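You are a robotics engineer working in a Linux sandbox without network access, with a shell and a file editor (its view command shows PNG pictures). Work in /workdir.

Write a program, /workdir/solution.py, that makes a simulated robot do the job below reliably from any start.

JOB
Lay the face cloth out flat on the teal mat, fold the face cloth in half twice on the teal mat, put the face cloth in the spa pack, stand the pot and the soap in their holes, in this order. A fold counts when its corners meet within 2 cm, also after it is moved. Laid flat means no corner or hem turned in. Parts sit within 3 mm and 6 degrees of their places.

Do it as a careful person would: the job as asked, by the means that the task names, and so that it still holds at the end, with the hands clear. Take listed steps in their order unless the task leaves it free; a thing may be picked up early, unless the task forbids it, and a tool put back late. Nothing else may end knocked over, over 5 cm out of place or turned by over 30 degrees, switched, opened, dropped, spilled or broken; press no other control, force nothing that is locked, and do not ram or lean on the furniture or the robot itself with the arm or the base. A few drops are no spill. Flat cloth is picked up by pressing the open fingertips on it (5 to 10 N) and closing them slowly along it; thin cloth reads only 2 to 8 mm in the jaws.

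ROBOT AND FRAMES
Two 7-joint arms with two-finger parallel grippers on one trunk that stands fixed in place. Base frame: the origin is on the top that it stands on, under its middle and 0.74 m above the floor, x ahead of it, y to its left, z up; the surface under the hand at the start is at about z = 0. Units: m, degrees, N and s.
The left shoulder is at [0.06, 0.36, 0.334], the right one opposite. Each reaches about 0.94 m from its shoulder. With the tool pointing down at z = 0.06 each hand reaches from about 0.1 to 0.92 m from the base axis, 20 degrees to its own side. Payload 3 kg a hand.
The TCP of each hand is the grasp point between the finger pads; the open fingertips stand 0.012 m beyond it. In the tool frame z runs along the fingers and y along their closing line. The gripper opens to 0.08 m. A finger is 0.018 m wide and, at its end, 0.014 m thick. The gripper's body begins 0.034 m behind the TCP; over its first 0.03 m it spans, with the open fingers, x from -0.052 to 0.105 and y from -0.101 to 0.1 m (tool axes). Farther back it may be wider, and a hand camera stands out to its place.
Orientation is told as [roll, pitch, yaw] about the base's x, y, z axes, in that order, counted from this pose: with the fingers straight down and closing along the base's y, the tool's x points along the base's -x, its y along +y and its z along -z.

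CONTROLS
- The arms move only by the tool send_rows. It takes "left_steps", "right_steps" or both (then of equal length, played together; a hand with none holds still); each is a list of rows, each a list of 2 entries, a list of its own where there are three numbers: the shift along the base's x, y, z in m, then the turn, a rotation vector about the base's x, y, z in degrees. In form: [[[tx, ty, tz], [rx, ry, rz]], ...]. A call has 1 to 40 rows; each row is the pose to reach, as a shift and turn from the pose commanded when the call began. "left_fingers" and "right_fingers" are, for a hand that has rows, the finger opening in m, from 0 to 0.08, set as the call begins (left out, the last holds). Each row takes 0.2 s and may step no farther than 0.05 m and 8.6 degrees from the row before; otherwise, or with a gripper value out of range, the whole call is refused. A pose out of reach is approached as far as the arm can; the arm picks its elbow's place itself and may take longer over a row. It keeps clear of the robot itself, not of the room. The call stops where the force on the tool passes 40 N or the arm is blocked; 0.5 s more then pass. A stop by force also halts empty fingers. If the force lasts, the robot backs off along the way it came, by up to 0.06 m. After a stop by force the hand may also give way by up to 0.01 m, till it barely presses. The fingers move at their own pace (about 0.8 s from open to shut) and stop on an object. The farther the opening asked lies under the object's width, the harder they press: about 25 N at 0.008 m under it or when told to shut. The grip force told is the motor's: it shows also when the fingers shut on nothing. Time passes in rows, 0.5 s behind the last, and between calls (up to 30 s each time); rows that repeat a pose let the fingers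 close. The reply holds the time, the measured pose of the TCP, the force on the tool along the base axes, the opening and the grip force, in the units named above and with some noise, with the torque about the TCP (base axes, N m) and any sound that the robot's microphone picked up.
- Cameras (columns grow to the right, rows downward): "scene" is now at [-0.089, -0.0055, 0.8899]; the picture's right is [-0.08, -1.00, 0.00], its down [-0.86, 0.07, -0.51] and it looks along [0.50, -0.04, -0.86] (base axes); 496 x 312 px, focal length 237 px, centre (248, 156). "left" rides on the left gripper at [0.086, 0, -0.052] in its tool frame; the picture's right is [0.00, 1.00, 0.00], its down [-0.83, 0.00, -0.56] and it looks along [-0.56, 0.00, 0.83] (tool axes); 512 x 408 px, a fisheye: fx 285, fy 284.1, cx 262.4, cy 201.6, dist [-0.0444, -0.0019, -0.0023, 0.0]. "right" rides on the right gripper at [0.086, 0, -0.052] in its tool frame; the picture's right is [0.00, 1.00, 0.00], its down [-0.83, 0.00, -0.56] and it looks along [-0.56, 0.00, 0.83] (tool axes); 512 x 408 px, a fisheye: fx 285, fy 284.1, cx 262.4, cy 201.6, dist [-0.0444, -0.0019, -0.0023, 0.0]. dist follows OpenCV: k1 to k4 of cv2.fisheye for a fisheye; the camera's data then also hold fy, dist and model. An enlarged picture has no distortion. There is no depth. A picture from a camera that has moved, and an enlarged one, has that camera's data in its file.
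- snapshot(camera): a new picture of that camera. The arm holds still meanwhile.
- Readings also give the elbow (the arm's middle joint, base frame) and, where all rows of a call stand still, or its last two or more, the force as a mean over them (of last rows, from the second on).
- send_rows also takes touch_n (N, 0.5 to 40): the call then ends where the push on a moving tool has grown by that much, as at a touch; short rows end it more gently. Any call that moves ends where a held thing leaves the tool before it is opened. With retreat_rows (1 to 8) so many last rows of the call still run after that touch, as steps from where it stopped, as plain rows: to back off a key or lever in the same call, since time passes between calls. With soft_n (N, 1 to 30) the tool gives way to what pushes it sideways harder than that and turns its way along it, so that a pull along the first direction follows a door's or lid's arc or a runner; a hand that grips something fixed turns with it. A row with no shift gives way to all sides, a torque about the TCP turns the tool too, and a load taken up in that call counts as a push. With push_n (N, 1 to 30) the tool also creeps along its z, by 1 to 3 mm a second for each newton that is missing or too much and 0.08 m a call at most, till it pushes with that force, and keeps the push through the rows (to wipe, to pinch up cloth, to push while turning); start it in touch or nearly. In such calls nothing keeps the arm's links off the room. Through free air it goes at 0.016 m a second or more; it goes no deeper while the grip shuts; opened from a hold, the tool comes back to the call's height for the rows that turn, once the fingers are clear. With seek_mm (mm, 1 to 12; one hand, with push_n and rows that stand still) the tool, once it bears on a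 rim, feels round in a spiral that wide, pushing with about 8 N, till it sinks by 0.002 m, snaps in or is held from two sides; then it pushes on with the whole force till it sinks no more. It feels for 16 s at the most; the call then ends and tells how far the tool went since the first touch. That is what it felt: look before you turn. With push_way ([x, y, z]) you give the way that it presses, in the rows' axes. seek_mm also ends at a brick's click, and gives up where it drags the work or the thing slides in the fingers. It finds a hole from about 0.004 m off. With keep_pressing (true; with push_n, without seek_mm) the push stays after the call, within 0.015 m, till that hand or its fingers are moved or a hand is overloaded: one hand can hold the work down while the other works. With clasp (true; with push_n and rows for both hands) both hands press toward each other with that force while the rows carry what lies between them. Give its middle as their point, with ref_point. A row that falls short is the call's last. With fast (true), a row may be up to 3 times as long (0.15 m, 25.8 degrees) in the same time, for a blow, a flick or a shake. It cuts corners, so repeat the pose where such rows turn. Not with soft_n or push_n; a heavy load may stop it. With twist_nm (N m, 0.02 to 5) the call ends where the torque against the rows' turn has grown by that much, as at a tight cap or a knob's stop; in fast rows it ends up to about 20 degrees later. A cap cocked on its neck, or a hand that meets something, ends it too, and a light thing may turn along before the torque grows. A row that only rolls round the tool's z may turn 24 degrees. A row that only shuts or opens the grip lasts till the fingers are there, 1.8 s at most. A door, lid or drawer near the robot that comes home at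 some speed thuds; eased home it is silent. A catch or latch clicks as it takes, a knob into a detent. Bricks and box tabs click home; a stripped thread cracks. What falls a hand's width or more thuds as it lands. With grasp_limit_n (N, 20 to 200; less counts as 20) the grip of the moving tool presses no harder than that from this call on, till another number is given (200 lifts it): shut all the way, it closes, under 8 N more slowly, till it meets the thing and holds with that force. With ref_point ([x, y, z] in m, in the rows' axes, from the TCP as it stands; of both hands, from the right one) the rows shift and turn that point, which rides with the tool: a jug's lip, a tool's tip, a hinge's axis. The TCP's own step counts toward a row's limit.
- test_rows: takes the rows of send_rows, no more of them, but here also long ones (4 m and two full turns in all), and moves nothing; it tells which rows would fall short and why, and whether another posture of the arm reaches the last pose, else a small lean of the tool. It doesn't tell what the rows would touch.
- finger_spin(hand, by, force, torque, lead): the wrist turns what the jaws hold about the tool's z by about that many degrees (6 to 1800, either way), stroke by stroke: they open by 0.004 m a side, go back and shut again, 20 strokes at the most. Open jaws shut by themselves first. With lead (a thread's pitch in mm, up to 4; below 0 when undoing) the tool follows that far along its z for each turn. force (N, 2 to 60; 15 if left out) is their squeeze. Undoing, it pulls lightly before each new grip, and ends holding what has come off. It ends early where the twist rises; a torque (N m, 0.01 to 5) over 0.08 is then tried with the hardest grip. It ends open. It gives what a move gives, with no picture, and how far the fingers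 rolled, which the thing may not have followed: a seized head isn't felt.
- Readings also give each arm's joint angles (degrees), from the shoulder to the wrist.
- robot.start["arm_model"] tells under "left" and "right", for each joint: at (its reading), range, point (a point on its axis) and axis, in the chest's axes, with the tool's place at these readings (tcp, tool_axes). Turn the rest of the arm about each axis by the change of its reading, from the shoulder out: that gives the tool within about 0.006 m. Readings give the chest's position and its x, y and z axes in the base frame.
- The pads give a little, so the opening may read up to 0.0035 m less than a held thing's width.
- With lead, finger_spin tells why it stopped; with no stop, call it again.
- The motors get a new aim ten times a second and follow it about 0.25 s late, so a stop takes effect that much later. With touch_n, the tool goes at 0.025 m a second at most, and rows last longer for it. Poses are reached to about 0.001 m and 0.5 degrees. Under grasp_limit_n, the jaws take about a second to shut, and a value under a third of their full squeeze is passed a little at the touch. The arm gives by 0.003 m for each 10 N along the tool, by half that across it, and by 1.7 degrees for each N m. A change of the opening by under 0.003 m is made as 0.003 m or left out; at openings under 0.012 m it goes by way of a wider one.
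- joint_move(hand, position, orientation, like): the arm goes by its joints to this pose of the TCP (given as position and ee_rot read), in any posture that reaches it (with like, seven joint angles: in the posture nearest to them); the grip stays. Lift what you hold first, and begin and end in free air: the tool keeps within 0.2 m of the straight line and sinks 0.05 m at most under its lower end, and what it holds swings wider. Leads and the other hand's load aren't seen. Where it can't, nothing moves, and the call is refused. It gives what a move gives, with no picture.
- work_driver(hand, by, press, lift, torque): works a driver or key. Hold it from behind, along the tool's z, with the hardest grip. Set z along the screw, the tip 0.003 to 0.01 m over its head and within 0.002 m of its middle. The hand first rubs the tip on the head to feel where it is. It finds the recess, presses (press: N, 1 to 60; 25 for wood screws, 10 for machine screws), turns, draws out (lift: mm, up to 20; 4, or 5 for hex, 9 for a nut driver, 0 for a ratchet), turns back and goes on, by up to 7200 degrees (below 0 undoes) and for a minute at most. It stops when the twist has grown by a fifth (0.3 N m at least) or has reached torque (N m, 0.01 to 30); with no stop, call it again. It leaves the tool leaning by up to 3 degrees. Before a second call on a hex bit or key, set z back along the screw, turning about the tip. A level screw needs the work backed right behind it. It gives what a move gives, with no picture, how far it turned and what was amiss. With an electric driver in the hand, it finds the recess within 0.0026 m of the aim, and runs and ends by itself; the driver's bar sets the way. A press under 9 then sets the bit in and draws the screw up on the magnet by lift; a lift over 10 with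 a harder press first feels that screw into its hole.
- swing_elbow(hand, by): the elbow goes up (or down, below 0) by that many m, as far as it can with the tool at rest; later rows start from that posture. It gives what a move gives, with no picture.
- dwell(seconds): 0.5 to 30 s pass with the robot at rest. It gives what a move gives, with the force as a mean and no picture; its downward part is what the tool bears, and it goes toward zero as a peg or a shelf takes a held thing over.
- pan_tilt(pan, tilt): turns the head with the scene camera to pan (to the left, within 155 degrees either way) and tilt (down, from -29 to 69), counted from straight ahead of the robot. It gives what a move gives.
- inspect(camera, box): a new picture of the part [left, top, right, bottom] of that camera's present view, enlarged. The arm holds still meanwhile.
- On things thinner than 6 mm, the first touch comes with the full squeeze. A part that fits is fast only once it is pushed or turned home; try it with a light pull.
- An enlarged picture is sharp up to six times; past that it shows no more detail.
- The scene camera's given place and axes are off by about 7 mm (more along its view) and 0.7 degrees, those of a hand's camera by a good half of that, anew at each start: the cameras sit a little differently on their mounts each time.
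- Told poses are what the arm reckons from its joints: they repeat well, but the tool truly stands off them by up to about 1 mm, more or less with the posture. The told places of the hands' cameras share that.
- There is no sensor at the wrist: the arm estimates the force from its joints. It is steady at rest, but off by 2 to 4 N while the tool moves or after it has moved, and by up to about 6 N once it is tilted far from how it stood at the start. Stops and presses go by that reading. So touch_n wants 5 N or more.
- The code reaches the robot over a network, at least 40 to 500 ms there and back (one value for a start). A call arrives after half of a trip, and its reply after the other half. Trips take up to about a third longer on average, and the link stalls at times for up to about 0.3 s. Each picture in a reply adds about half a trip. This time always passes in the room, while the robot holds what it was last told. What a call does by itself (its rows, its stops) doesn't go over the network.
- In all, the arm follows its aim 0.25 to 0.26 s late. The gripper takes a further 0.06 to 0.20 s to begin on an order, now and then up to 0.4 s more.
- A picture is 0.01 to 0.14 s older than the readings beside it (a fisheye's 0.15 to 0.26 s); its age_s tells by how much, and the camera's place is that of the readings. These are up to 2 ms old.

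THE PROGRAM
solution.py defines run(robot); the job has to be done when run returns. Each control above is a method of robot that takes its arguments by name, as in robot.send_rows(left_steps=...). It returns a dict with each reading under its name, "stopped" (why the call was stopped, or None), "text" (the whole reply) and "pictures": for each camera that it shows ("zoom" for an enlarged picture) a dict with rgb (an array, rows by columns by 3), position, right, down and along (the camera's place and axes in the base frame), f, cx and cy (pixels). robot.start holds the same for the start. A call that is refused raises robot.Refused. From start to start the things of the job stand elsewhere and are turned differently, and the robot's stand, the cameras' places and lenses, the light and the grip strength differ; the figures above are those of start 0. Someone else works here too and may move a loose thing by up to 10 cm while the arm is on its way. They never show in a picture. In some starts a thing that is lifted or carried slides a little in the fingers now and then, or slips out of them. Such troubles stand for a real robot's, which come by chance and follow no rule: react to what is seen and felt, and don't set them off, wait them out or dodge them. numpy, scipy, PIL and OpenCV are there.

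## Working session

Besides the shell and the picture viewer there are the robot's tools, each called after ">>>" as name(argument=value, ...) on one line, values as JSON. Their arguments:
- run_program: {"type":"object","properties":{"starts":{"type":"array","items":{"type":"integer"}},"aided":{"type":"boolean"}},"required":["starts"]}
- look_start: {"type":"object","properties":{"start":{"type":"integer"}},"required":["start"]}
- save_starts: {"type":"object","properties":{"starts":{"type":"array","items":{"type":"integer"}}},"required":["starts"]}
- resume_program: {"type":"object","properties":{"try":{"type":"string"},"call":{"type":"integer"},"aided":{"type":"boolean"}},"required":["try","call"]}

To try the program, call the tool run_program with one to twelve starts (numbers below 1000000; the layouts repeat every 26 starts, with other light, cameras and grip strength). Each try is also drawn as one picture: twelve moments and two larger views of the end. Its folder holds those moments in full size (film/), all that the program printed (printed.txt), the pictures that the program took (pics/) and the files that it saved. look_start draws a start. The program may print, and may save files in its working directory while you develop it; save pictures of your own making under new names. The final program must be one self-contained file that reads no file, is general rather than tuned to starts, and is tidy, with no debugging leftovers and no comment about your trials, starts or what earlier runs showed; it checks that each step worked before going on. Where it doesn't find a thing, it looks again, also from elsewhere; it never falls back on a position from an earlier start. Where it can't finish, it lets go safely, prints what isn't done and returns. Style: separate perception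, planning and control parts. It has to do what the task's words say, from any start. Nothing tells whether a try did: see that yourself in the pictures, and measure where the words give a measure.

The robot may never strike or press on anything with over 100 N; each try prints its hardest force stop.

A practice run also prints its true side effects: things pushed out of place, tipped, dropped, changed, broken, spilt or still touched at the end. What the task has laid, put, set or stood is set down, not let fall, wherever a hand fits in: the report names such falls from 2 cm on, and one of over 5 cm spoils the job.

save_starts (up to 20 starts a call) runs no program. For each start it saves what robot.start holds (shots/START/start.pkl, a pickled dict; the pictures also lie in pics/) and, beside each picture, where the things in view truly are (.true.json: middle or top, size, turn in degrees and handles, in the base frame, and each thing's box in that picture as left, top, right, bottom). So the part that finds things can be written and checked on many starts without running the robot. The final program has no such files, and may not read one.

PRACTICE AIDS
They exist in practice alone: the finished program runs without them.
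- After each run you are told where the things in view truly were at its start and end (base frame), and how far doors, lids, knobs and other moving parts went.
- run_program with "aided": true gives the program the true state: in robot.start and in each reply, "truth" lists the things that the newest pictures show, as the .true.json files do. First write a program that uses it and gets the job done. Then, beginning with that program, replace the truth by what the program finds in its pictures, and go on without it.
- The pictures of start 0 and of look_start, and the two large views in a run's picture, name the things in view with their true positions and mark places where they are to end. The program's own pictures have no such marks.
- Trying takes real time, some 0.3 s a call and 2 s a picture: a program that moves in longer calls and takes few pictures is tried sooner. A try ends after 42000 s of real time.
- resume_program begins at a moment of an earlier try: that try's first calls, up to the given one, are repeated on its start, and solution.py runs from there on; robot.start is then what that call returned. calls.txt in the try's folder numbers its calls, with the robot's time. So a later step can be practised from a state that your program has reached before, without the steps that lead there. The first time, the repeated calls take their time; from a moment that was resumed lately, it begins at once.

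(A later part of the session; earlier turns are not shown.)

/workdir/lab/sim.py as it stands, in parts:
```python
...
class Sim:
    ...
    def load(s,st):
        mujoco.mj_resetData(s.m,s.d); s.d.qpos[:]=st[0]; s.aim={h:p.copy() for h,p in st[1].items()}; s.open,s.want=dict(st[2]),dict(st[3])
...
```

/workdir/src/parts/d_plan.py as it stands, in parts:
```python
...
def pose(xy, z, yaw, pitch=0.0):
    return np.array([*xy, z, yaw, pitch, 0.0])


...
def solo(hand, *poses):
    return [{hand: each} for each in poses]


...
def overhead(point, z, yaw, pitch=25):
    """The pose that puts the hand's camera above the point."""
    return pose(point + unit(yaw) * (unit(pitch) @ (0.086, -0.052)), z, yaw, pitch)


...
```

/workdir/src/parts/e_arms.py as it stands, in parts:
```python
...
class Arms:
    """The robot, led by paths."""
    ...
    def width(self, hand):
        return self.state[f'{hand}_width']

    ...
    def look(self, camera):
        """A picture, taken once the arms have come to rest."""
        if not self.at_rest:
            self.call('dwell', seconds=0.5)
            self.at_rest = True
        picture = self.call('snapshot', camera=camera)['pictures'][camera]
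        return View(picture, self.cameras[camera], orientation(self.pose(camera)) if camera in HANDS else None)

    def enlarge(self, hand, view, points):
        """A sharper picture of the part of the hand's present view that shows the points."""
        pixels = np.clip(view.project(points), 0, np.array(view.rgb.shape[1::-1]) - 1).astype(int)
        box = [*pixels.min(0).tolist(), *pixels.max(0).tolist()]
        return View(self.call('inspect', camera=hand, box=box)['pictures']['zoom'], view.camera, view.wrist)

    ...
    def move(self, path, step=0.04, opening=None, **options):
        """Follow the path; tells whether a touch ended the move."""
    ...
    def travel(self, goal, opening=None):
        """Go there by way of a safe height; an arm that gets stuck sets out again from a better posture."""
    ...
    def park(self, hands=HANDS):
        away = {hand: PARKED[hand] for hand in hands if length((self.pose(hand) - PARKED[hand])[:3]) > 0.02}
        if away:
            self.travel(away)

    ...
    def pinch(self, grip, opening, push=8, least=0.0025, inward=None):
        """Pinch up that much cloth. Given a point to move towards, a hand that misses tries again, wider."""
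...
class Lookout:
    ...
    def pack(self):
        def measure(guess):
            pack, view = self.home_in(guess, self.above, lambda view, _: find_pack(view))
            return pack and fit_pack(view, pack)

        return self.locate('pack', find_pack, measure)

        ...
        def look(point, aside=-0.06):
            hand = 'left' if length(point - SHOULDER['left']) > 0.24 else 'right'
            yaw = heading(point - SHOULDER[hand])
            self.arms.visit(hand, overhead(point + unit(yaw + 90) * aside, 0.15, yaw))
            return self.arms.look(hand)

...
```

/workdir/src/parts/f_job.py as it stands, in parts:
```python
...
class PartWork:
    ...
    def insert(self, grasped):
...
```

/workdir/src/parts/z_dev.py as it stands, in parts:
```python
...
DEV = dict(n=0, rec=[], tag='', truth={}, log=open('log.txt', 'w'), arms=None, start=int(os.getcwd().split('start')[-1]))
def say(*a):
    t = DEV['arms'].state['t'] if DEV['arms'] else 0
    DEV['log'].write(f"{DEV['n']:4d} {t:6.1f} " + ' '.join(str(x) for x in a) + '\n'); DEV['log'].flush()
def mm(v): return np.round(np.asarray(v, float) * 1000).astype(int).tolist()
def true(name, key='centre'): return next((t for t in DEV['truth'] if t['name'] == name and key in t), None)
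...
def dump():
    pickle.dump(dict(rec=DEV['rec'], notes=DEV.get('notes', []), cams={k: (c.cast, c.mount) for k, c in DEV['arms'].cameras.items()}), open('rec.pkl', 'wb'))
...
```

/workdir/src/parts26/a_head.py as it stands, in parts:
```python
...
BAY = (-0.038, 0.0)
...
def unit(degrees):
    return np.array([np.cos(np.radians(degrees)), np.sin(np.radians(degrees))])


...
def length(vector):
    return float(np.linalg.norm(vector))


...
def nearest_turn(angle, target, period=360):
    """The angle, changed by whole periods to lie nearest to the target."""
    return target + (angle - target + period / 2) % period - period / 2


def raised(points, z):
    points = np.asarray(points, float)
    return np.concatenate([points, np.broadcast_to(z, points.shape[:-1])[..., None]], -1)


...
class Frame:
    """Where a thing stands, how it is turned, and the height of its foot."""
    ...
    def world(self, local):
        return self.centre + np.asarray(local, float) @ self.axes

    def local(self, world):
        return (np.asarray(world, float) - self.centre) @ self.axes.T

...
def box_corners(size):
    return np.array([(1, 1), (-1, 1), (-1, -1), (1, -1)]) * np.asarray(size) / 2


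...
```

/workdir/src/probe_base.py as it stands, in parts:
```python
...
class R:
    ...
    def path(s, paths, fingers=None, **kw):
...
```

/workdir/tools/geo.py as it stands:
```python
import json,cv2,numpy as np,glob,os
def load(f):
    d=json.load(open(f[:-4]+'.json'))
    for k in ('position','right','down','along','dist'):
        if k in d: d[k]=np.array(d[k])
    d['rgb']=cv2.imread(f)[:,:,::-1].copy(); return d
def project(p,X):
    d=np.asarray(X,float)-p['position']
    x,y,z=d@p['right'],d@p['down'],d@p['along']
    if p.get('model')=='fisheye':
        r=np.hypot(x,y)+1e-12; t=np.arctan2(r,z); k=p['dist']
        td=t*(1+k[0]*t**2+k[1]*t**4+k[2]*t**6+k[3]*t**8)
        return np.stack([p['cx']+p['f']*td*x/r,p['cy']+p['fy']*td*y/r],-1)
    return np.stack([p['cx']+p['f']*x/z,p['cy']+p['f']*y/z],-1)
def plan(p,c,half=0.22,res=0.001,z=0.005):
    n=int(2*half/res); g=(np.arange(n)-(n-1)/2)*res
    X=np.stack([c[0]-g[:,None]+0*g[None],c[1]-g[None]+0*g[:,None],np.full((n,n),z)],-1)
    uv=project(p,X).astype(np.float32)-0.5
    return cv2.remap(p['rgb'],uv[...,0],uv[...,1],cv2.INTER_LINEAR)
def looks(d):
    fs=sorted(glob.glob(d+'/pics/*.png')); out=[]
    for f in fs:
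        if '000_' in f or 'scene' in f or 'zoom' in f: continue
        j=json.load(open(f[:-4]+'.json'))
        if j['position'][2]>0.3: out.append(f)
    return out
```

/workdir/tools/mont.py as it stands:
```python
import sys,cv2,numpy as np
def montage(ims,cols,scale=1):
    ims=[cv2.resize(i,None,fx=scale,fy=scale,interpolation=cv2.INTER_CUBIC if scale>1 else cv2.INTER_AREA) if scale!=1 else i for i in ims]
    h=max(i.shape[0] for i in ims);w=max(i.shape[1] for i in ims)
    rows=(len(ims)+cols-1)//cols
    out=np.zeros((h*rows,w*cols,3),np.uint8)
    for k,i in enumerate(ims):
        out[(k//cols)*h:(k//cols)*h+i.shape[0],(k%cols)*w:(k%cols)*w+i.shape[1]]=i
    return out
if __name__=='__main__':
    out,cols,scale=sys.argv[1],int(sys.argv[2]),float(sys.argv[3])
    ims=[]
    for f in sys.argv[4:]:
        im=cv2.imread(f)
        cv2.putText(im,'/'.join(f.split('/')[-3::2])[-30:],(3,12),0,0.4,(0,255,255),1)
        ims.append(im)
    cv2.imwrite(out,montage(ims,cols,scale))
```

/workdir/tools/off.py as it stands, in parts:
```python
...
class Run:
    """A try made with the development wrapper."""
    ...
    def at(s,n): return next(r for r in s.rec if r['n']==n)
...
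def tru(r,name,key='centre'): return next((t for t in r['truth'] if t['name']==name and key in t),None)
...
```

```bash
cd /workdir; grep -h -E "LAY|pinch l|carried" runs/027_start5[2-7]/log.txt | grep -B3 -E "stowed" | cut -c1-170 | head -80
```

```text
 166  300.4 LAY turned top 37 x [-7, 0, -1, -8] u [-11, 0, -1, -9] z [3, 6, 13, 22] S 13
 185  330.8 pinch l [507, -45, 26] w20.0 g20
 186  334.6 carried l w19.3 g19
 197  349.4 LAY stowed top 52 x [-18, 0, 3, -2] u [-64, 0, 0, -10] z [6, 7, 12, 23] S 68
--
 113  215.4 LAY turned top 39 x [-15, 0, -1, -9] u [-4, 0, 2, -16] z [3, 3, 20, 23] S 20
 134  261.6 pinch l [513, -65, 26] w18.3 g28
 135  267.0 carried l w17.4 g26
 146  282.9 LAY stowed top 62 x [-16, 0, 0, -6] u [-5, 0, 36, 20] z [7, 7, 10, 34] S 44
--
 253  469.8 LAY turned top 39 x [-13, 0, -1, -9] u [-8, 0, -7, -30] z [3, 6, 23, 32] S 31
 272  501.6 pinch l [511, 52, 26] w18.0 g29
 273  505.4 carried l w17.4 g27
 284  520.9 LAY stowed top 61 x [-19, 0, 0, -3] u [-28, 0, 29, 12] z [7, 7, 18, 37] S 60
--
 114  235.3 LAY turned top 43 x [-10, 0, -3, -7] u [-2, 0, 2, -18] z [3, 6, 18, 25] S 20
 135  285.5 pinch l [511, -115, 25] w19.9 g25
 136  291.9 carried l w18.7 g22
 147  308.9 LAY stowed top 61 x [-15, 0, -2, -7] u [-21, 0, 44, 28] z [7, 7, 9, 26] S 67
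--
 119  229.6 LAY turned top 41 x [-12, 0, -1, -8] u [-4, 0, -8, -29] z [3, 7, 13, 20] S 30
 140  274.4 pinch l [513, -64, 26] w20.5 g26
 141  279.1 carried l w19.4 g23
 152  295.3 LAY stowed top 56 x [-12, 0, -4, -12] u [-22, 0, 21, 10] z [7, 7, 14, 43] S 44
--
 109  211.5 LAY turned top 42 x [-15, 0, -3, -9] u [-4, 0, -2, -20] z [3, 3, 16, 21] S 22
 130  259.8 pinch l [513, -60, 26] w17.7 g35
 131  264.6 carried l w17.3 g34
 142  281.5 LAY stowed top 58 x [-30, 0, -5, -12] u [-30, 0, 0, -13] z [6, 7, 24, 36] S 42
--
 102  188.6 LAY turned top 45 x [0, 0, -5, -10] u [-12, 0, -9, -30] z [3, 5, 15, 26] S 31
 123  233.8 pinch l [508, -61, 26] w20.4 g27
 124  239.6 carried l w17.2 g27
 135  256.0 LAY stowed top 57 x [-4, 0, -10, -10] u [-27, 0, 27, 4] z [12, 7, 23, 32] S 54
--
 276  524.3 LAY turned top 40 x [-9, 0, -2, -8] u [-8, 0, -7, -16] z [3, 8, 15, 22] S 18
 297  571.9 pinch l [509, -63, 27] w18.6 g30
 298  577.2 carried l w17.2 g25
 309  593.8 LAY stowed top 63 x [-11, 0, -7, -10] u [-27, 0, 7, 4] z [7, 7, 8, 27] S 34
```

```bash
cd /workdir; python3 -c "import mujoco" 2>&1 | tail -1; nproc; which gcc g++ cc clang; python3 -c "import numba" 2>&1 | tail -1; grep -n -A28 "def .*tent" src/x26.py | head -70; grep -H -E "LAY|VAR" runs/026_start*/log.txt | grep -i -B2 -E "tent|moved" | cut -c6-150 | head -90
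```

```text
2
ModuleNotFoundError: No module named 'numba'
124:    def tent(s, at, opening, push, goal=None, turn=0):
125-        A, f = s.A, s.sq.frame; local = np.array([at[0], at[1] * s.side])
126-        p = s.grab({'left': pose(f.world(local), 0, f.yaw + turn)}, opening, push)['left']
127-        say('VAR tent at', mm(at), 'open', mm(opening), 'push', push, 'turn', turn, 'w %.1f' % (A.width('left') * 1000))
128-        g = goal or Frame(s.cw.site + (0.01, 0), 0); xy = g.world(local)
129-        if A.width('left') > 0.0135:
130-            A.carry(solo('left', pose(p[:2], 0.14, p[3]), pose(xy, 0.14, g.yaw + turn), pose(xy, 0.09, g.yaw + turn)), 0.03)
131-            A.move(solo('left', pose(xy, p[2] + g.z + 0.003, g.yaw + turn)), 0.012)
132-            R = Frame(np.zeros(2), g.yaw - f.yaw); s.ax, s.ay = R.world(s.ax), R.world(s.ay); s.M = np.array([s.ax, s.ay])
133-        else: g = f
134-        s.release(['left'], opening, 7); s.see_square('tent', g.centre, g.yaw)
135-    def unfold(s, push):
136-        A = s.A; at, opening, inset = s.top_pair((0.05, 0.042, 0.058), push, 0.065)
137-        if at is None: raise Setback('top pair not caught')
138-        hang = 0.30 - inset - opening / 2 + 0.012; out = Y * s.side; mid = s.cw.site + X * 0.015
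139-        P = lambda u, z: pose(mid + out * u, z, 0); end = 0.15 - inset
140-        A.carry(solo('left', pose(at[:2] - out * 0.03, 0.12, at[3]), P(-0.02, hang + 0.04), P(-0.17, hang + 0.035)), 0.03)
141-        A.move(solo('left', P(-0.15, hang + 0.01), P(-0.10, hang - 0.015), P(end - 0.03, 0.055), P(end, 0.023)), 0.025)
142-        s.release(['left'], opening, 7)
143-        a, b, c, d = s.stack
144-        s.order = [a, b, c, d][::1]
145-        s.order = [b, a, d, c] if s.side > 0 else [c, d, a, b]
146-        s.see_strip('unfolded')
147-def x_carry_out(self):
148-    n, lab, A = DEV['start'] % 26, Lab(self), self.arms; n = min(n, 11) if n > 10 else n
149-    have, turn = False, -1
150-    while A.state['t'] < 520 and turn < 5:
151-        turn += 1; k = n + turn * 5
152-        try:
026_start26/log.txt: 360  672.3 LAY put back top 39 at [569, -178] x [4, 0, -19, 4] u [-30, 0, -27, -24] z [3, 6, 14, 12] S 33
026_start26/log.txt: 364  675.7 LAY nudged   top 39 at [569, -178] x [4, 0, -19, 4] u [-30, 0, -27, -24] z [3, 6, 14, 12] S 33
026_start26/log.txt: 368  685.9 VAR tent at [15, 0] open 80 push 12 turn 0 w 18.4
026_start26/log.txt: 377  697.3 LAY tent     top 36 at [585, -195] x [11, 0, -17, 4] u [-34, 0, -30, -27] z [3, 5, 14, 12] S 36

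026_start28/log.txt: 136  237.8 VAR nudge shift [6, -6]
026_start28/log.txt: 144  245.9 LAY nudged   top 39 at [591, -175] x [-14, 0, -8, -17] u [-3, 0, 10, -5] z [3, 3, 16, 21] S 18
026_start28/log.txt: 148  254.3 VAR tent at [15, 0] open 80 push 12 turn 0 w 19.8
026_start28/log.txt: 157  265.0 LAY tent     top 39 at [584, -113] x [-30, 0, -9, -16] u [-8, 0, 11, -7] z [3, 3, 9, 19] S 31

026_start28/log.txt: 320  555.1 VAR nudge shift [-6, -10]
026_start28/log.txt: 328  563.5 LAY nudged   top 41 at [571, -100] x [18, 0, 13, 21] u [-15, 0, -34, -28] z [6, 8, 14, 12] S 36
026_start28/log.txt: 332  572.2 VAR tent at [0, -10] open 72 push 12 turn 0 w 18.4
026_start28/log.txt: 341  582.2 LAY tent     top 55 at [559, -59] x [20, 0, 12, 26] u [-12, 0, 30, 36] z [3, 2, 12, 12] S 48

026_start29/log.txt: 248  474.5 VAR nudge shift [10, -17]
026_start29/log.txt: 256  483.0 LAY nudged   top 38 at [594, -107] x [-15, 0, -5, -18] u [-5, 0, 17, 15] z [3, 3, 6, 16] S 24
026_start29/log.txt: 260  491.2 VAR tent at [0, 0] open 80 push 12 turn 0 w 21.3
026_start29/log.txt: 269  501.4 LAY tent     top 41 at [587, -47] x [-15, 0, -8, -15] u [-3, 0, 20, 22] z [3, 4, 3, 12] S 26

026_start30/log.txt: 134  228.8 LAY put back top 33 at [582, -44] x [-3, 0, -32, -12] u [-22, 0, -3, 1] z [3, 3, 9, 10] S 35
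026_start30/log.txt: 138  232.5 LAY nudged   top 33 at [582, -44] x [-3, 0, -32, -12] u [-22, 0, -3, 1] z [3, 3, 9, 10] S 35
026_start30/log.txt: 142  241.8 VAR tent at [0, 0] open 72 push 12 turn 0 w 15.5
026_start30/log.txt: 151  251.9 LAY tent     top 42 at [581, -43] x [-2, 0, -29, -11] u [-18, 0, 33, 32] z [3, 3, 16, 15] S 58

026_start30/log.txt: 336  555.1 VAR nudge shift [10, 16]
026_start30/log.txt: 344  563.6 LAY nudged   top 44 at [561, 61] x [33, 0, 13, 20] u [-22, 0, -24, 13] z [3, 3, 8, 3] S 40
026_start30/log.txt: 348  572.7 VAR tent at [10, 12] open 80 push 12 turn 0 w 18.1
026_start30/log.txt: 357  583.3 LAY tent     top 53 at [558, 42] x [28, 0, 18, 26] u [-21, 0, -27, 7] z [5, 3, 30, 3] S 35

026_start31/log.txt: 138  224.4 VAR nudge shift [3, 4]
026_start31/log.txt: 146  232.3 LAY nudged   top 45 at [578, -137] x [-14, 0, -8, -10] u [-4, 0, -2, -16] z [3, 3, 14, 21] S 19
026_start31/log.txt: 150  240.3 VAR tent at [10, 12] open 72 push 12 turn 0 w 22.1
026_start31/log.txt: 159  250.8 LAY tent     top 52 at [581, -63] x [-13, 0, -5, -4] u [-6, 0, -5, -21] z [3, 4, 12, 21] S 21

026_start32/log.txt: 237  441.8 LAY put back top 39 at [574, 109] x [-1, 0, 5, -12] u [19, 0, 2, -6] z [5, 8, 14, 24] S 27
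026_start32/log.txt: 241  445.2 LAY nudged   top 39 at [574, 109] x [-1, 0, 5, -12] u [19, 0, 2, -6] z [5, 8, 14, 24] S 27
026_start32/log.txt: 245  455.2 VAR tent at [0, -10] open 80 push 12 turn 0 w 18.6
026_start32/log.txt: 254  467.0 LAY tent     top 41 at [561, 47] x [10, 0, 13, 3] u [-14, 0, 12, -4] z [3, 5, 10, 19] S 26

026_start33/log.txt: 342  610.8 VAR nudge shift [-4, -8]
026_start33/log.txt: 350  619.4 LAY nudged   top 40 at [581, -55] x [3, 0, 5, 13] u [-8, 0, -12, -30] z [4, 9, 18, 22] S 33
026_start33/log.txt: 354  628.2 VAR tent at [10, 12] open 80 push 12 turn 0 w 15.6
026_start33/log.txt: 363  638.7 LAY tent     top 51 at [561, -90] x [10, 0, 9, 27] u [-61, 0, -10, -35] z [3, 3, 14, 32] S 62

026_start34/log.txt: 120  189.0 VAR nudge shift [5, -4]
026_start34/log.txt: 128  197.3 LAY nudged   top 40 at [591, -127] x [-14, 0, -10, -17] u [-1, 0, 11, -5] z [3, 4, 15, 21] S 18
026_start34/log.txt: 132  205.7 VAR tent at [0, 0] open 80 push 12 turn 0 w 19.5
026_start34/log.txt: 141  216.0 LAY tent     top 36 at [584, -69] x [-12, 0, -9, -16] u [-1, 0, 12, -4] z [3, 6, 15, 21] S 17

026_start38/log.txt: 114  196.6 VAR nudge shift [8, -10]
026_start38/log.txt: 122  204.5 LAY nudged   top 37 at [579, -74] x [13, 0, 2, 17] u [-39, 0, -27, -28] z [5, 3, 14, 6] S 41
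026_start38/log.txt: 126  212.8 VAR tent at [0, -10] open 80 push 12 turn 0 w 17.8
026_start38/log.txt: 135  222.5 LAY tent     top 46 at [578, -54] x [-1, 0, 2, 13] u [-36, 0, 8, 2] z [3, 3, 11, 6] S 44which: no gcc in (/usr/local/sbin:/usr/local/bin:/usr/sbin:/usr/bin:/sbin:/bin)
which: no g++ in (/usr/local/sbin:/usr/local/bin:/usr/sbin:/usr/bin:/sbin:/bin)
which: no cc in (/usr/local/sbin:/usr/local/bin:/usr/sbin:/usr/bin:/sbin:/bin)
which: no clang in (/usr/local/sbin:/usr/local/bin:/usr/sbin:/usr/bin:/sbin:/bin)
```

```bash
cd /workdir; grep -H -E "LAY (turned|stowed)" runs/027_start*/log.txt | cut -c6-150; cat tools/res.sh; tail -5 runs/027_start52/calls.txt
```

```text
027_start52/log.txt: 166  300.4 LAY turned top 37 x [-7, 0, -1, -8] u [-11, 0, -1, -9] z [3, 6, 13, 22] S 13
027_start52/log.txt: 197  349.4 LAY stowed top 52 x [-18, 0, 3, -2] u [-64, 0, 0, -10] z [6, 7, 12, 23] S 68
027_start52/log.txt: 291  500.8 LAY turned top 51 x [-4, 0, -4, -18] u [-11, 0, 2, -70] z [3, 10, 23, 47] S 73
027_start53/log.txt: 113  215.4 LAY turned top 39 x [-15, 0, -1, -9] u [-4, 0, 2, -16] z [3, 3, 20, 23] S 20
027_start53/log.txt: 146  282.9 LAY stowed top 62 x [-16, 0, 0, -6] u [-5, 0, 36, 20] z [7, 7, 10, 34] S 44
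027_start53/log.txt: 253  469.8 LAY turned top 39 x [-13, 0, -1, -9] u [-8, 0, -7, -30] z [3, 6, 23, 32] S 31
027_start53/log.txt: 284  520.9 LAY stowed top 61 x [-19, 0, 0, -3] u [-28, 0, 29, 12] z [7, 7, 18, 37] S 60
027_start54/log.txt: 114  235.3 LAY turned top 43 x [-10, 0, -3, -7] u [-2, 0, 2, -18] z [3, 6, 18, 25] S 20
027_start54/log.txt: 147  308.9 LAY stowed top 61 x [-15, 0, -2, -7] u [-21, 0, 44, 28] z [7, 7, 9, 26] S 67
027_start55/log.txt: 119  229.6 LAY turned top 41 x [-12, 0, -1, -8] u [-4, 0, -8, -29] z [3, 7, 13, 20] S 30
027_start55/log.txt: 152  295.3 LAY stowed top 56 x [-12, 0, -4, -12] u [-22, 0, 21, 10] z [7, 7, 14, 43] S 44
027_start56/log.txt: 109  211.5 LAY turned top 42 x [-15, 0, -3, -9] u [-4, 0, -2, -20] z [3, 3, 16, 21] S 22
027_start56/log.txt: 142  281.5 LAY stowed top 58 x [-30, 0, -5, -12] u [-30, 0, 0, -13] z [6, 7, 24, 36] S 42
027_start57/log.txt: 102  188.6 LAY turned top 45 x [0, 0, -5, -10] u [-12, 0, -9, -30] z [3, 5, 15, 26] S 31
027_start57/log.txt: 135  256.0 LAY stowed top 57 x [-4, 0, -10, -10] u [-27, 0, 27, 4] z [12, 7, 23, 32] S 54
027_start57/log.txt: 276  524.3 LAY turned top 40 x [-9, 0, -2, -8] u [-8, 0, -7, -16] z [3, 8, 15, 22] S 18
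027_start57/log.txt: 309  593.8 LAY stowed top 63 x [-11, 0, -7, -10] u [-27, 0, 7, 4] z [7, 7, 8, 27] S 34
027_start58/log.txt: 192  366.0 LAY turned top 38 x [-16, 0, -5, -11] u [-10, 0, -2, -11] z [3, 5, 12, 21] S 19
027_start58/log.txt: 225  434.5 LAY stowed top 59 x [-18, 0, -9, -13] u [-17, 0, 40, 32] z [7, 7, 7, 21] S 58
027_start58/log.txt: 365  697.2 LAY turned top 45 x [4, 0, 3, -4] u [-15, 0, 5, -12] z [3, 6, 19, 22] S 19
027_start58/log.txt: 396  751.2 LAY stowed top 64 x [6, 0, -1, -12] u [-44, 0, 8, -3] z [7, 7, 15, 20] S 53
027_start59/log.txt: 177  319.4 LAY turned top 42 x [-13, 0, -4, -12] u [-9, 0, -1, -11] z [3, 3, 14, 24] S 16
027_start59/log.txt: 208  369.0 LAY stowed top 48 x [-16, 0, -8, -13] u [-19, 0, 33, 25] z [7, 7, 12, 28] S 53
027_start59/log.txt: 318  551.0 LAY turned top 40 x [-9, 0, 1, -6] u [-9, 0, -5, -24] z [3, 9, 19, 28] S 25
027_start59/log.txt: 351  614.4 LAY stowed top 69 x [-18, 0, 2, -2] u [-23, 0, 29, 12] z [7, 7, 15, 26] S 55
027_start60/log.txt: 134  238.8 LAY turned top 54 x [-13, 0, -1, -13] u [-6, 0, 2, -62] z [3, 9, 17, 50] S 65
027_start60/log.txt: 209  368.5 LAY turned top 36 x [0, 0, -3, -8] u [-10, 0, 3, -7] z [3, 8, 22, 23] S 13
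027_start60/log.txt: 240  420.6 LAY stowed top 58 x [-16, 0, 3, 3] u [-18, 0, 49, 38] z [7, 7, 14, 27] S 70
027_start60/log.txt: 348  600.1 LAY turned top 51 x [-12, 0, -1, -17] u [-10, 0, 0, -76] z [3, 9, 16, 50] S 78
027_start61/log.txt: 109  193.2 LAY turned top 42 x [-10, 0, -4, -11] u [-9, 0, -2, -23] z [3, 8, 14, 21] S 25
027_start61/log.txt: 142  259.1 LAY stowed top 56 x [-19, 0, -4, -11] u [-41, 0, 22, 4] z [9, 7, 20, 28] S 65
027_start61/log.txt: 247  435.8 LAY turned top 37 x [-14, 0, 2, -5] u [-5, 0, 13, -4] z [3, 3, 15, 24] S 24
027_start61/log.txt: 278  487.6 LAY stowed top 50 x [-21, 0, -2, -5] u [-9, 0, 43, 27] z [7, 7, 7, 24] S 55
027_start62/log.txt: 109  190.1 LAY turned top 46 x [0, 0, -6, -11] u [-9, 0, -2, -16] z [3, 6, 13, 23] S 20
027_start62/log.txt: 142  254.2 LAY stowed top 71 x [-7, 0, -6, -10] u [-9, 0, 37, 29] z [7, 7, 11, 29] S 46
027_start62/log.txt: 242  417.4 LAY turned top 39 x [-11, 0, -2, -9] u [-11, 0, -7, -12] z [3, 11, 16, 22] S 16
027_start62/log.txt: 275  480.7 LAY stowed top 59 x [-9, 0, -6, -12] u [-27, 0, 5, -1] z [7, 8, 12, 22] S 32
027_start64/log.txt: 163  284.9 LAY turned top 49 x [-5, 0, -8, -20] u [-10, 0, -12, -25] z [3, 7, 17, 22] S 32
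027_start64/log.txt: 196  350.7 LAY stowed top 73 x [-14, 0, -6, -17] u [-7, 0, 34, 21] z [7, 7, 18, 40] S 41
#!/bin/bash
cd /workdir; N=$1; shift
for s in "$@"; do echo -n "== $s "; grep -E "^RES|^shut|TXT|Error" runs/${N}_start$s/log.txt | sed -E 's/^shut t ([0-9.]+) \|l [^w]*w([0-9.]+) g([0-9.]+) \|r [^w]*w([0-9.]+) g([0-9.]+)/w \2 \4/; s/ 0\.0(79|80|49|50|8|5)[0-9]?$//' | cut -c1-140 | tr '\n' ';' | sed 's/RES/\n /g'; echo; done
308 534.1 s send_rows
309 537.2 s send_rows
310 538.3 s dwell
311 538.4 s snapshot
312 541.8 s send_rows
```

```bash
cd /workdir; python3 -c "import mujoco; print(mujoco.__version__)"; free -g | head -2; python3 -c "import matplotlib; print(matplotlib.__version__)"; python3 - <<'E'
import json
t=json.load(open('/workdir/shots/0/pics/000_scene.true.json'))
for x in t['things']:
    if 'cloth' in x['name'] or 'pack' in x['name']: print(x)
E
```

```text
3.10.0
               total        used        free      shared  buff/cache   available
Mem:               3           0           3           0           0           3
{'name': 'face cloth', 'centre': [0.298, -0.378, 0.018], 'corners': [[0.349, -0.494, 0.007], [0.415, -0.358, 0.007], [0.242, -0.256, 0.011], [0.174, -0.421, 0.016]], 'top_z': 0.048, 'own_corners': [[0.174, -0.421, 0.016], [0.349, -0.494, 0.007], [0.415, -0.358, 0.007], [0.242, -0.256, 0.011]], 'lies_open': 0.4, 'box': [305, 150, 354, 195]}
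{'name': 'spa pack', 'top': [0.576, 0.206, 0.004], 'size': [0.204, 0.206], 'yaw': 85.0}
{'name': 'spa pack', 'centre': [0.579, 0.244, 0.018], 'size': [0.29, 0.216, 0.035], 'yaw': 85.0, 'tilt': 0, 'foot_top_z': [0.0, 0.035], 'box': [142, 107, 214, 149]}
{'name': 'face cloth tray', 'centre': [0.3, -0.377, 0.02], 'size': [0.19, 0.21, 0.04], 'yaw': 67.0, 'tilt': 0, 'foot_top_z': [0.0, 0.04], 'box': [302, 144, 358, 200]}Traceback (most recent call last):
  File "<string>", line 1, in <module>
    import matplotlib; print(matplotlib.__version__)
    ^^^^^^^^^^^^^^^^^
ModuleNotFoundError: No module named 'matplotlib'
```

```bash
cd /workdir; cat tools/dry.py | head -70; cat tools/build.sh; sed -n 160,186p runs/027_start52/calls.txt; grep -E "^ *1(5|6|7|8)[0-9] " runs/027_start52/log.txt | cut -c1-200; grep -E "^ *(9|10|11)[0-9] " runs/027_start62/log.txt | cut -c1-200; grep -h "^ *[0-9]* .* pack " runs/027_start62/log.txt | head -2
```

```text
"""Dry run of solution.py against a fake robot with a crude renderer (catches python errors and refused rows)."""
import sys,os,pickle,json,runpy,numpy as np,cv2
from scipy.spatial.transform import Rotation as Rot
st=sys.argv[1]; FAIL=float(os.environ.get('FAIL',0)); rng=np.random.default_rng(int(os.environ.get('SEED',0)))
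U=lambda a:np.array([np.cos(np.radians(a)),np.sin(np.radians(a))])
CAM=np.array([[0,1,0],[-0.829,0,-0.559],[-0.559,0,0.829]]); DOWN=np.diag([-1.,1,-1]); H=('left','right')
def loc(P,c,yaw): d=P-c; return d@U(yaw),d@U(yaw+90)
def box(P,c,yaw,sx,sy): a,b=loc(P,c,yaw); return (abs(a)<sx/2)&(abs(b)<sy/2)
class Fake:
    class Refused(Exception): pass
    def __init__(s):
        s.start=pickle.load(open('/workdir/shots/%d/start.pkl'%(int(st)%26),'rb'))
        T=json.load(open('/workdir/shots/%d/pics/000_scene.true.json'%(int(st)%26)))['things']
        g=lambda n,k='centre':next(([np.array(t[k][:2]),t.get('yaw',0),0.0] for t in T if t['name']==n and k in t),None)
        s.mat=g('teal mat','top'); s.tray=g('face cloth tray') or [g('face cloth')[0],90,0]; s.pack=g('spa pack'); s.pot=g('night cream pot'); s.soap=g('boxed soap')
        s.cloth=['tray']; s.held={}; s.s=dict(s.start,stopped=None,text='',pictures={}); s.n=0; s.rays={}; s.w={}
    def shape(s):
        k=s.cloth[0]
        if k=='tray': return s.tray[0],s.tray[1],0.17,0.195,0.02
        return (s.cloth[1],s.cloth[2])+{'curl':(.23,.3,.005),'flat':(.298,.3,.005),'strip':(.148,.305,.008),'square':(.155,.16,.02)}[k]
    def render(s,p):
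        h,w=p['rgb'].shape[:2]; key=(w,p['f'])
        if key not in s.rays:
            u,v=np.meshgrid(np.arange(w)+.5-p['cx'],np.arange(h)+.5-p['cy']); x,y=u/p['f'],v/p.get('fy',p['f'])
            if p.get('model')=='fisheye':
                td=np.hypot(x,y)+1e-9; t=td.copy()
                for _ in range(8): t=td/(1+sum(k*t**(2*i+2) for i,k in enumerate(p['dist'])))
                s.rays[key]=np.stack([np.sin(t)*x/td,np.sin(t)*y/td,np.cos(t)],-1)
            else: s.rays[key]=np.stack([x,y,np.ones_like(x)],-1)
        D=s.rays[key]@np.array([p['right'],p['down'],p['along']]); o=np.array(p['position']); S=(D[...,:2]/np.maximum(-D[...,2:],1e-3)).astype(np.float32)
        im=np.full((h,w,3),150.); P=lambda z:o[:2]+S*(o[2]-z)
        im[box(P(0),s.mat[0],0,.39,.39)]=(40,95,100); L=[]
        pc,py=s.pack[:2]; hp=pc+U(py)*.1033-U(py+90)*.0516; hs=pc+U(py)*.1033+U(py+90)*.036
        holes=lambda Q:(np.linalg.norm(Q-hp,axis=-1)<.0195)|box(Q,hs,py,.037,.089)
        L+=[(.004,lambda Q:box(Q,pc,py,.286,.212),(215,210,200)),(.002,lambda Q:box(Q,*s.tray[:2],.19,.21),(150,148,145))]
        for z in(.008,.012,.017,.022): L.append((z,lambda Q:box(Q,pc+U(py)*.103,py,.074,.2)&~holes(Q),(30,75,80)))
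        for z in(0,.007,.014,.021,.028,.035): L.append((z,lambda Q:box(Q,pc,py,.286,.212)&~box(Q,pc,py,.276,.202),(70,105,55)))
        L.append((.039,lambda Q:box(Q,*s.tray[:2],.19,.21)&~box(Q,*s.tray[:2],.182,.202),(225,222,220)))
        if 'cloth' not in s.held.values() or s.cloth[0]=='tray': c=s.shape(); L.append((c[4],lambda Q:box(Q,*c[:4]),(200,130,140)))
        for dz in(0,.008,.016,.023,.027,.032): L.append((s.pot[2]+dz,lambda Q:np.linalg.norm(Q-s.pot[0],axis=-1)<.0175,(50,50,110) if dz>.02 else (220,220,220)))
        for dz in(0,.004,.009,.013,.018,.022,.027): L.append((s.soap[2]+dz,lambda Q:box(Q,*s.soap[:2],.033,.085),(200,165,60)))
        for z,f,col in sorted(L,key=lambda l:l[0]): im[f(P(z))]=col
        return cv2.GaussianBlur(im,(0,0),0.6).astype(np.uint8)
    def snapshot(s,camera):
        s.n+=1; p=dict(s.start['pictures'][camera])
        if camera in H:
            T=Rot.from_euler('xyz',s.s[camera+'_ee_rot'],degrees=True).as_matrix()@DOWN; A=CAM@T.T
            p.update(position=np.array(s.s[camera+'_position'])+T@[.086,0,-.052],right=A[0],down=A[1],along=A[2])
        p['rgb']=s.render(p)
        if os.environ.get('SAVE'): cv2.imwrite('%03d.png'%s.n,p['rgb'][...,::-1])
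        c=s.shape(); k=s.cloth[0]; L={'strip':[(.07,-.15),(.08,-.152),(.08,.148),(.07,.15)],'square':[(.07,-.07),(.08,-.07),(.08,-.09),(.07,-.07)]}.get(k,[(-.15,-.15),(.15,-.15),(.15,.15),(-.15,.15)])
        T=[dict(name='face cloth',centre=[*c[0],0],own_corners=[[*(c[0]+l),.005] for l in L],top_z=.02,lies_open={'strip':.5,'square':.28}.get(k,1))]
        return dict(s.s,pictures={camera:p},stopped=None,truth=T)
    def inspect(s,camera,box):
        assert all(isinstance(b,int) for b in box) and box[0]<box[2] and box[1]<box[3]
        r=s.snapshot(camera); return dict(r,pictures={'zoom':r['pictures'][camera]})
    def test_rows(s,**k): json.dumps(k); s.n+=1; return dict(stopped=None,text='left hand would fall short' if rng.random()<FAIL else 'every row is in reach',pictures={})
    def send_rows(s,**k):
        s.n+=1; s.s=dict(s.s,stopped=None); L=set(); json.dumps(k); rel=[]
        for h in H:
            if h+'_steps' not in k: assert h+'_fingers' not in k; continue
            R=k[h+'_steps']; assert 1<=len(R)<=40; L.add(len(R)); p,q=np.zeros(3),Rot.identity(); p0=np.array(s.s[h+'_position'])
            f=k.get(h+'_fingers')
            if f is not None:
                s.last=f or getattr(s,'last',.08)
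                assert 0<=f<=0.08; s.s[h+'_width']=f; s.s[h+'_grip_force']=20 if f==0 else 0
                if f>0 and h in s.held: rel.append((h,s.held.pop(h),p0))
                if f==0 and h in s.held: s.s[h+'_width']=s.w[h]
                elif f==0 and p0[2]<0.045 and rng.random()>FAIL:
                    n=next((n for n in('pot','soap') if np.linalg.norm(getattr(s,n)[0]-p0[:2])<.01),'cloth'); s.held[h]=n
#!/bin/bash
# build.sh [extra files]: solution.py = parts a..y + extras
cd /workdir; cat src/parts/[a-y]_*.py "$@" > solution.py; python3 -m py_compile solution.py && wc -l solution.py
160 288.4 s send_rows
161 292.2 s send_rows
162 293.5 s send_rows
163 299.3 s send_rows
164 300.4 s dwell
165 300.5 s snapshot
166 300.8 s inspect
167 302.2 s send_rows
168 303.2 s dwell
169 303.3 s snapshot
170 303.4 s inspect
171 304.4 s send_rows
172 305.5 s dwell
173 305.6 s snapshot
174 305.7 s inspect
175 310.7 s send_rows
176 311.8 s dwell
177 311.9 s snapshot
178 317.4 s send_rows
179 318.5 s dwell
180 318.6 s snapshot
181 318.9 s inspect
182 324.7 s send_rows
183 327.2 s send_rows
184 328.4 s send_rows
185 330.8 s send_rows
186 334.6 s send_rows
 155  271.8 VAR fold2 sweep 0
 155  271.8 >> fold_twice
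 160  288.4 gather l [517, -228, 18] w9.2 g21
 160  288.4 pinch l [517, -228, 18] w9.2 g21
 165  300.4 stack 4 size [161, 150] area 0.248 ledge x+ 0 y- 0 y+ 10 TRUE open 0.28 top 37 x [4, -3, -4, 3] y [5, -6, -4, 4] z [6, 3, 22, 13] SPREAD 13
 166  300.4 RES fold2 size [161, 150] area 0.248 ledge x+ 0 y- 0 y+ 10 TRUE open 0.28 top 37 x [4, -3, -4, 3] y [5, -6, -4, 4] z [6, 3, 22, 13] SPREAD 13
 166  300.4 LAY turned top 37 x [-7, 0, -1, -8] u [-11, 0, -1, -9] z [3, 6, 13, 22] S 13
 174  305.5 >> stow
 177  311.8 pack [578.5, 244.7] 85.6 z0.0 TRUE [579, 244] 85.0 tilt 0 foot 0.0
 180  318.5 stack 4 size [162, 150] area 0.248 ledge x+ 0 y- 0 y+ 9 TRUE open 0.28 top 37 x [4, -3, -4, 3] y [5, -6, -4, 4] z [6, 3, 22, 13] SPREAD 13
 185  330.8 gather l [507, -45, 26] w20.0 g20
 185  330.8 pinch l [507, -45, 26] w20.0 g20
 186  334.6 carried l w19.3 g19
  98  159.8 VAR fold2 sweep 0
  98  159.8 >> fold_twice
 103  177.9 gather l [516, 124, 18] w8.9 g19
 103  177.9 pinch l [516, 124, 18] w8.9 g19
 108  190.1 stack 4 size [161, 157] area 0.255 ledge x+ 8 y- 19 y+ 0 TRUE open 0.28 top 46 x [-8, 4, 4, -2] y [9, 2, -7, -5] z [23, 3, 6, 13] SPREAD 20
 109  190.1 RES fold2 size [161, 157] area 0.255 ledge x+ 8 y- 19 y+ 0 TRUE open 0.28 top 46 x [-8, 4, 4, -2] y [9, 2, -7, -5] z [23, 3, 6, 13] SPREAD 20
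 109  190.1 LAY turned top 46 x [0, 0, -6, -11] u [-9, 0, -2, -16] z [3, 6, 13, 23] S 20
 118  205.2 >> stow
  18   24.5 pack [562.9, 343.4] 85.9 z0.0 TRUE [562, 343] 86.0 tilt 0 foot 0.0
 122  214.5 pack [563.0, 343.2] 85.9 z0.0 TRUE [562, 343] 86.0 tilt 0 foot 0.0
```

```bash
cd /workdir; sed -n 1,140p src/parts/b_see.py
```

```text
# ======================================================================================
# Perception
# ======================================================================================

@dataclass
class Camera:
    """What has been learnt about a camera: its colour cast and its shift and turn on its mount."""
    cast: np.ndarray = None
    mount: np.ndarray = field(default_factory=lambda: np.zeros(6))


class Grid:
    """A level raster over the table; columns run along x and rows along y."""

    def __init__(self, xs, ys, cell):
        self.cell = cell
        self.xy = np.stack(np.meshgrid(np.arange(*xs, cell), np.arange(*ys, cell)), -1)

    @classmethod
    def around(cls, centre, half, cell):
        return cls(centre[0] + np.array([-half, half]), centre[1] + np.array([-half, half]), cell)

    def world(self, pixels):
        return self.xy[0, 0] + np.asarray(pixels, float) * self.cell

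    def blobs(self, mask, least_area):
        """The outlines (counter-clockwise) and areas of the mask's patches, the largest first."""
        contours = cv2.findContours(mask.astype(np.uint8), cv2.RETR_EXTERNAL, cv2.CHAIN_APPROX_NONE)[0]
        found = [(self.world(c[::-1, 0]), cv2.contourArea(c) * self.cell ** 2) for c in contours]
        return sorted((blob for blob in found if blob[1] >= least_area), key=lambda blob: -blob[1])


TABLE = Grid(*WORKSPACE, 0.002)


class View:
    """One picture, with the means to look up what it shows at points of the base frame."""

    def __init__(self, picture, camera, wrist=None):
        self.picture, self.camera, self.wrist = picture, camera, wrist
        self.rgb = np.asarray(picture['rgb'], np.float32)
        if camera.cast is None:
            camera.cast = self.colour_cast()

    def pose(self, mount=None):
        """The camera's place and its axes (as rows), put right for how it sits on its mount."""
        mount = self.camera.mount if mount is None else mount
        place = np.array(self.picture['position'], float)
        axes = np.array([self.picture[name] for name in ('right', 'down', 'along')], float)
        if self.wrist is None:
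            return place, axes
        return place + self.wrist.apply(mount[:3]), Rotation.from_rotvec(self.wrist.apply(mount[3:])).apply(axes)

    @property
    def place(self):
        return self.pose()[0]

    def project(self, points):
        place, axes = self.pose()
        x, y, z = np.moveaxis((points - place) @ axes.T, -1, 0)
        lens = self.picture
        if lens.get('model') == 'fisheye':
            radius = np.hypot(x, y) + 1e-12
            angle = np.arctan2(radius, z)
            scale = angle * (1 + sum(k * angle ** (2 * i + 2) for i, k in enumerate(lens['dist']))) / radius
        else:
            scale = 1 / np.maximum(z, 1e-6)
        return np.stack([lens['cx'] + lens['f'] * x * scale, lens['cy'] + lens.get('fy', lens['f']) * y * scale], -1)

    def sees(self, points):
        """Which points lie in the picture and clear of the hand's own fingers."""
        pixels = self.project(points)
        seen = ((pixels > 2) & (pixels < np.array(self.rgb.shape[1::-1]) - 2)).all(-1)
        if self.wrist is not None:
            rays = (points - self.place) @ self.wrist.as_matrix()
            seen &= rays[..., 0] < -1.15 * rays[..., 2]
            if self.picture.get('model') == 'fisheye':
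                seen &= np.linalg.norm(pixels - (self.picture['cx'], self.picture['cy']), axis=-1) < 270
        return seen

    def sample(self, image, points):
        pixels = self.project(points) - 0.5
        return map_coordinates(image, [pixels[..., 1], pixels[..., 0]], order=1, mode='nearest')

    @cached_property
    def logs(self):
        return np.log(cv2.GaussianBlur(self.rgb, (0, 0), 0.7) + 8)

    def colour_cast(self):
        """The tint of the grey table top."""
        points = raised(TABLE.xy[::4, ::4].reshape(-1, 2), 0)
        points = points[self.sees(points)]
        logs = np.stack([self.sample(self.logs[..., i], points) for i in range(3)], -1)
        tints = (logs[:, [0, 2]] - logs[:, [1]])[(logs[:, 1] > np.log(70)) & (logs.max(1) < np.log(255))]
        cast = np.zeros(2)
        for radius in (0.2, 0.12, 0.06):
            near = tints[np.linalg.norm(tints - cast, axis=1) < radius]
            cast = np.median(near, 0) if len(near) else cast
        return cast

    @cached_property
    def light(self):
        return self.logs.mean(-1)

    @cached_property
    def red(self):
        return self.logs[..., 0] - self.logs[..., 1] - self.camera.cast[0]

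    @cached_property
    def blue(self):
        return self.logs[..., 2] - self.logs[..., 1] - self.camera.cast[1]

    def shows(self, colour, points):
        """Which points show the given colour."""
        red, blue = self.sample(self.red, points), self.sample(self.blue, points)
        tests = {
            'pink': lambda: (red > 0.14) & (blue > -0.12),
            'teal': lambda: (red < -0.16) & (blue > -0.08),
            'green': lambda: (red < -0.04) & (blue < -0.13),
            'yellow': lambda: (red > 0.05) & (blue < -0.4),
            'blue': lambda: (blue > 0.15) & (blue + red > 0.05),
            'grey': lambda: np.hypot(red, blue) < 0.1,
        }
        return tests[colour]()

    def mask(self, colour, grid, z):
        points = raised(grid.xy, z)
        return self.shows(colour, points) & self.sees(points)

    def steps(self, image, points, normals, reach):
        """How far along each level normal the image falls off most steeply, and by how much."""
        offsets = np.linspace(-reach, reach, 41)
        profiles = self.sample(image, points[:, None] + offsets[None, :, None] * raised(normals, 0)[:, None])
        pixel = np.median(np.linalg.norm(points - self.place, axis=1)) / self.picture['f']
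        spread = max(0.8 * pixel / (offsets[1] - offsets[0]), 1.0)
        fall = -gaussian_filter1d(profiles, spread, axis=1, order=1, mode='nearest')
        rows, best = np.arange(len(points)), fall[:, 1:-1].argmax(1) + 1
        before, peak, after = fall[rows, best - 1], fall[rows, best], fall[rows, best + 1]
        fraction = np.clip(0.5 * (before - after) / np.minimum(before - 2 * peak + after, -1e-9), -1, 1)
```

```bash
cd /workdir; python3 - <<'E'
import sys; sys.path.insert(0,'tools')
from off import *
for d in ('027_start52','027_start62','027_start61','027_start59'):
    R=Run(d)
    for n in R.notes[:3]:
        r=R.at(n['n']); t=tru(r,'face cloth')
        print(d,n['n'],np.round(n['centre'],4),round(n['yaw'],1),n['hands'],n['layers'],t['centre'],t['corners'])
E
cat > src/lab.py <<'E'


# ---- resume lab for the stow ----
CASES = {52: dict(c=(0.507, -0.045), yaw=None, side=-1, layers=None, pack=((0.5785, 0.2445), 85.3))}
class Lab:
    def __init__(s, robot, centre, yaw, side, layers, pack):
        s.A = Arms(robot); DEV['arms'] = s.A; s.f = Frame(np.array(centre), yaw); s.side = side; s.layers = layers
        s.pack = Frame(np.array(pack[0]), pack[1]); s.eye = None; s.S = 0
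    def L(s, x, u): return np.array([x, -s.side * u])
    def bay(s, turn=0): return Frame(s.pack.world(BAY), nearest_turn(s.pack.yaw, s.f.yaw + turn, 90), 0.004)
    def rep(s, tag, pic=True):
        A = s.A
        if s.eye is not None and pic:
            v = A.look('right'); P = np.vstack([raised(s.eye + box_corners((0.2, 0.16)), z) for z in (0, 0.11)])
            A.enlarge('right', v, P); DEV['rec'][-1]['tag'] = tag
        else: A.look('scene')
        t = true('face cloth')
        if not t: A.look('left'); t = true('face cloth')
        if not t: say('LAB', tag, 'no truth'); return
        q = np.array(t['own_corners'])[s.layers]; p = A.pose('left'); d = s.f.local(q[:, :2]) * (1, -s.side); s.S = max(length(a - b) for a in d for b in d)
        e = d - d[1]; s.t = t
        say('LAB %-8s tcp z%3d w%4.1f top %3d | L2 at %s x %s u %s z %s S %d' % (tag, p[2] * 1000, A.width('left') * 1000, t['top_z'] * 1000, mm(d[1]), mm(e[:, 0]), mm(e[:, 1]), mm(q[:, 2]), round(s.S * 1000))); dump()
    def watch(s, xy, yaw=90, dist=0.21, z=0.17):
        s.eye = np.array(xy); s.A.travel({'right': pose(s.eye - unit(yaw) * dist, z, yaw, -20)}, 0.08)
    def unwatch(s):
        s.eye = None; s.A.park(['right'])
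    def grab(s, x, u, turn, opening, push):
        s.at, s.turn = s.L(x, u), turn
        s.A.pinch({'left': pose(s.f.world(s.at), 0, s.f.yaw + turn)}, opening, push, least=0.006)
        s.pressed = s.A.pose('left')[2] - s.f.z; s.rep('pinched', False)
    def P(s, z, dx=0.0, du=0.0, f=None, roll=0.0, pitch=0.0):
        f = f or s.f; p = pose(f.world(s.at + s.L(dx, du)), z + f.z, f.yaw + s.turn, pitch); p[5] = roll; return p
    def go(s, *poses, step=0.02): s.A.move(solo('left', *poses), step)
    def top(s, tag):
        A = s.A
        if s.eye is not None: s.unwatch()
        A.travel({'left': overhead(s.f.centre + X * 0.01, 0.19, -170, 20)}); v = A.look('left')
        A.enlarge('left', v, raised(s.f.centre + box_corners((0.24, 0.24)), 0.02)); DEV['rec'][-1]['tag'] = tag; s.rep(tag, False)
        s.f = replace(s.f, centre=s.f.centre)
def run(robot):
    say('VAR 0')
    try: trial(robot)
    except Exception: say('ERROR', traceback.format_exc())
    finally: dump()
E
```

```text
027_start52 155 [ 0.5014 -0.1015] 0.2 {'left': 1, 'right': -1} [1, 0, 3, 2] [0.503, -0.107, 0.006] [[0.428, -0.258, 0.018], [0.575, -0.249, 0.013], [0.572, 0.055, 0.006], [0.425, 0.037, 0.014]]
027_start52 174 [ 0.5064 -0.0443] 2.6 {'left': 1} [1, 0, 3, 2] [0.505, -0.043, 0.013] [[0.433, -0.112, 0.022], [0.578, -0.12, 0.017], [0.578, 0.035, 0.006], [0.429, 0.033, 0.025]]
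027_start52 205 [0.5716 0.2193] -7.1 {'left': 1} [1, 0, 3, 2] [0.573, 0.218, 0.024] [[0.639, 0.156, 0.016], [0.652, 0.277, 0.012], [0.506, 0.29, 0.018], [0.496, 0.171, 0.009]]
027_start62 98 [ 0.5071 -0.0032] 2.6 {'left': 1, 'right': -1} [1, 2, 3, 0] [0.504, -0.006, 0.006] [[0.438, -0.16, 0.009], [0.582, -0.151, 0.006], [0.566, 0.155, 0.006], [0.422, 0.139, 0.015]]
027_start62 118 [ 0.5132 -0.0594] 2.1 {'right': -1} [1, 2, 3, 0] [0.508, -0.057, 0.013] [[0.438, -0.143, 0.011], [0.585, -0.132, 0.006], [0.585, 0.015, 0.013], [0.434, 0.006, 0.009]]
027_start62 150 [0.5572 0.3022] 1.8 {'left': -1} [1, 2, 3, 0] [0.556, 0.306, 0.03] [[0.619, 0.245, 0.011], [0.634, 0.346, 0.027], [0.491, 0.352, 0.028], [0.495, 0.255, 0.065]]
027_start61 97 [ 0.504  -0.0052] 0.2 {'left': 1, 'right': -1} [1, 2, 3, 0] [0.5, -0.008, 0.006] [[0.427, -0.154, 0.016], [0.573, -0.16, 0.008], [0.564, 0.151, 0.005], [0.426, 0.139, 0.019]]
027_start61 118 [ 0.5094 -0.0638] -0.6 {'right': -1} [1, 2, 3, 0] [0.503, -0.06, 0.012] [[0.431, -0.141, 0.016], [0.578, -0.14, 0.008], [0.589, 0.008, 0.01], [0.43, 0.013, 0.019]]
027_start61 150 [0.5716 0.3043] -4.5 {'left': -1} [1, 2, 3, 0] [0.571, 0.306, 0.025] [[0.64, 0.231, 0.02], [0.654, 0.353, 0.02], [0.497, 0.363, 0.017], [0.5, 0.253, 0.036]]
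027_start59 165 [ 0.5   -0.003] -0.6 {'left': 1, 'right': -1} [1, 0, 3, 2] [0.501, -0.006, 0.006] [[0.427, -0.157, 0.018], [0.573, -0.149, 0.016], [0.577, 0.155, 0.003], [0.428, 0.139, 0.016]]
027_start59 185 [0.5043 0.055 ] 1.7 {'left': 1} [1, 0, 3, 2] [0.504, 0.056, 0.013] [[0.432, -0.013, 0.022], [0.577, -0.022, 0.014], [0.581, 0.133, 0.003], [0.431, 0.13, 0.031]]
027_start59 216 [0.577  0.3161] 0.0 {'left': 1} [1, 0, 3, 2] [0.58, 0.313, 0.023] [[0.515, 0.254, 0.007], [0.653, 0.249, 0.021], [0.646, 0.384, 0.012], [0.503, 0.379, 0.024]]
```

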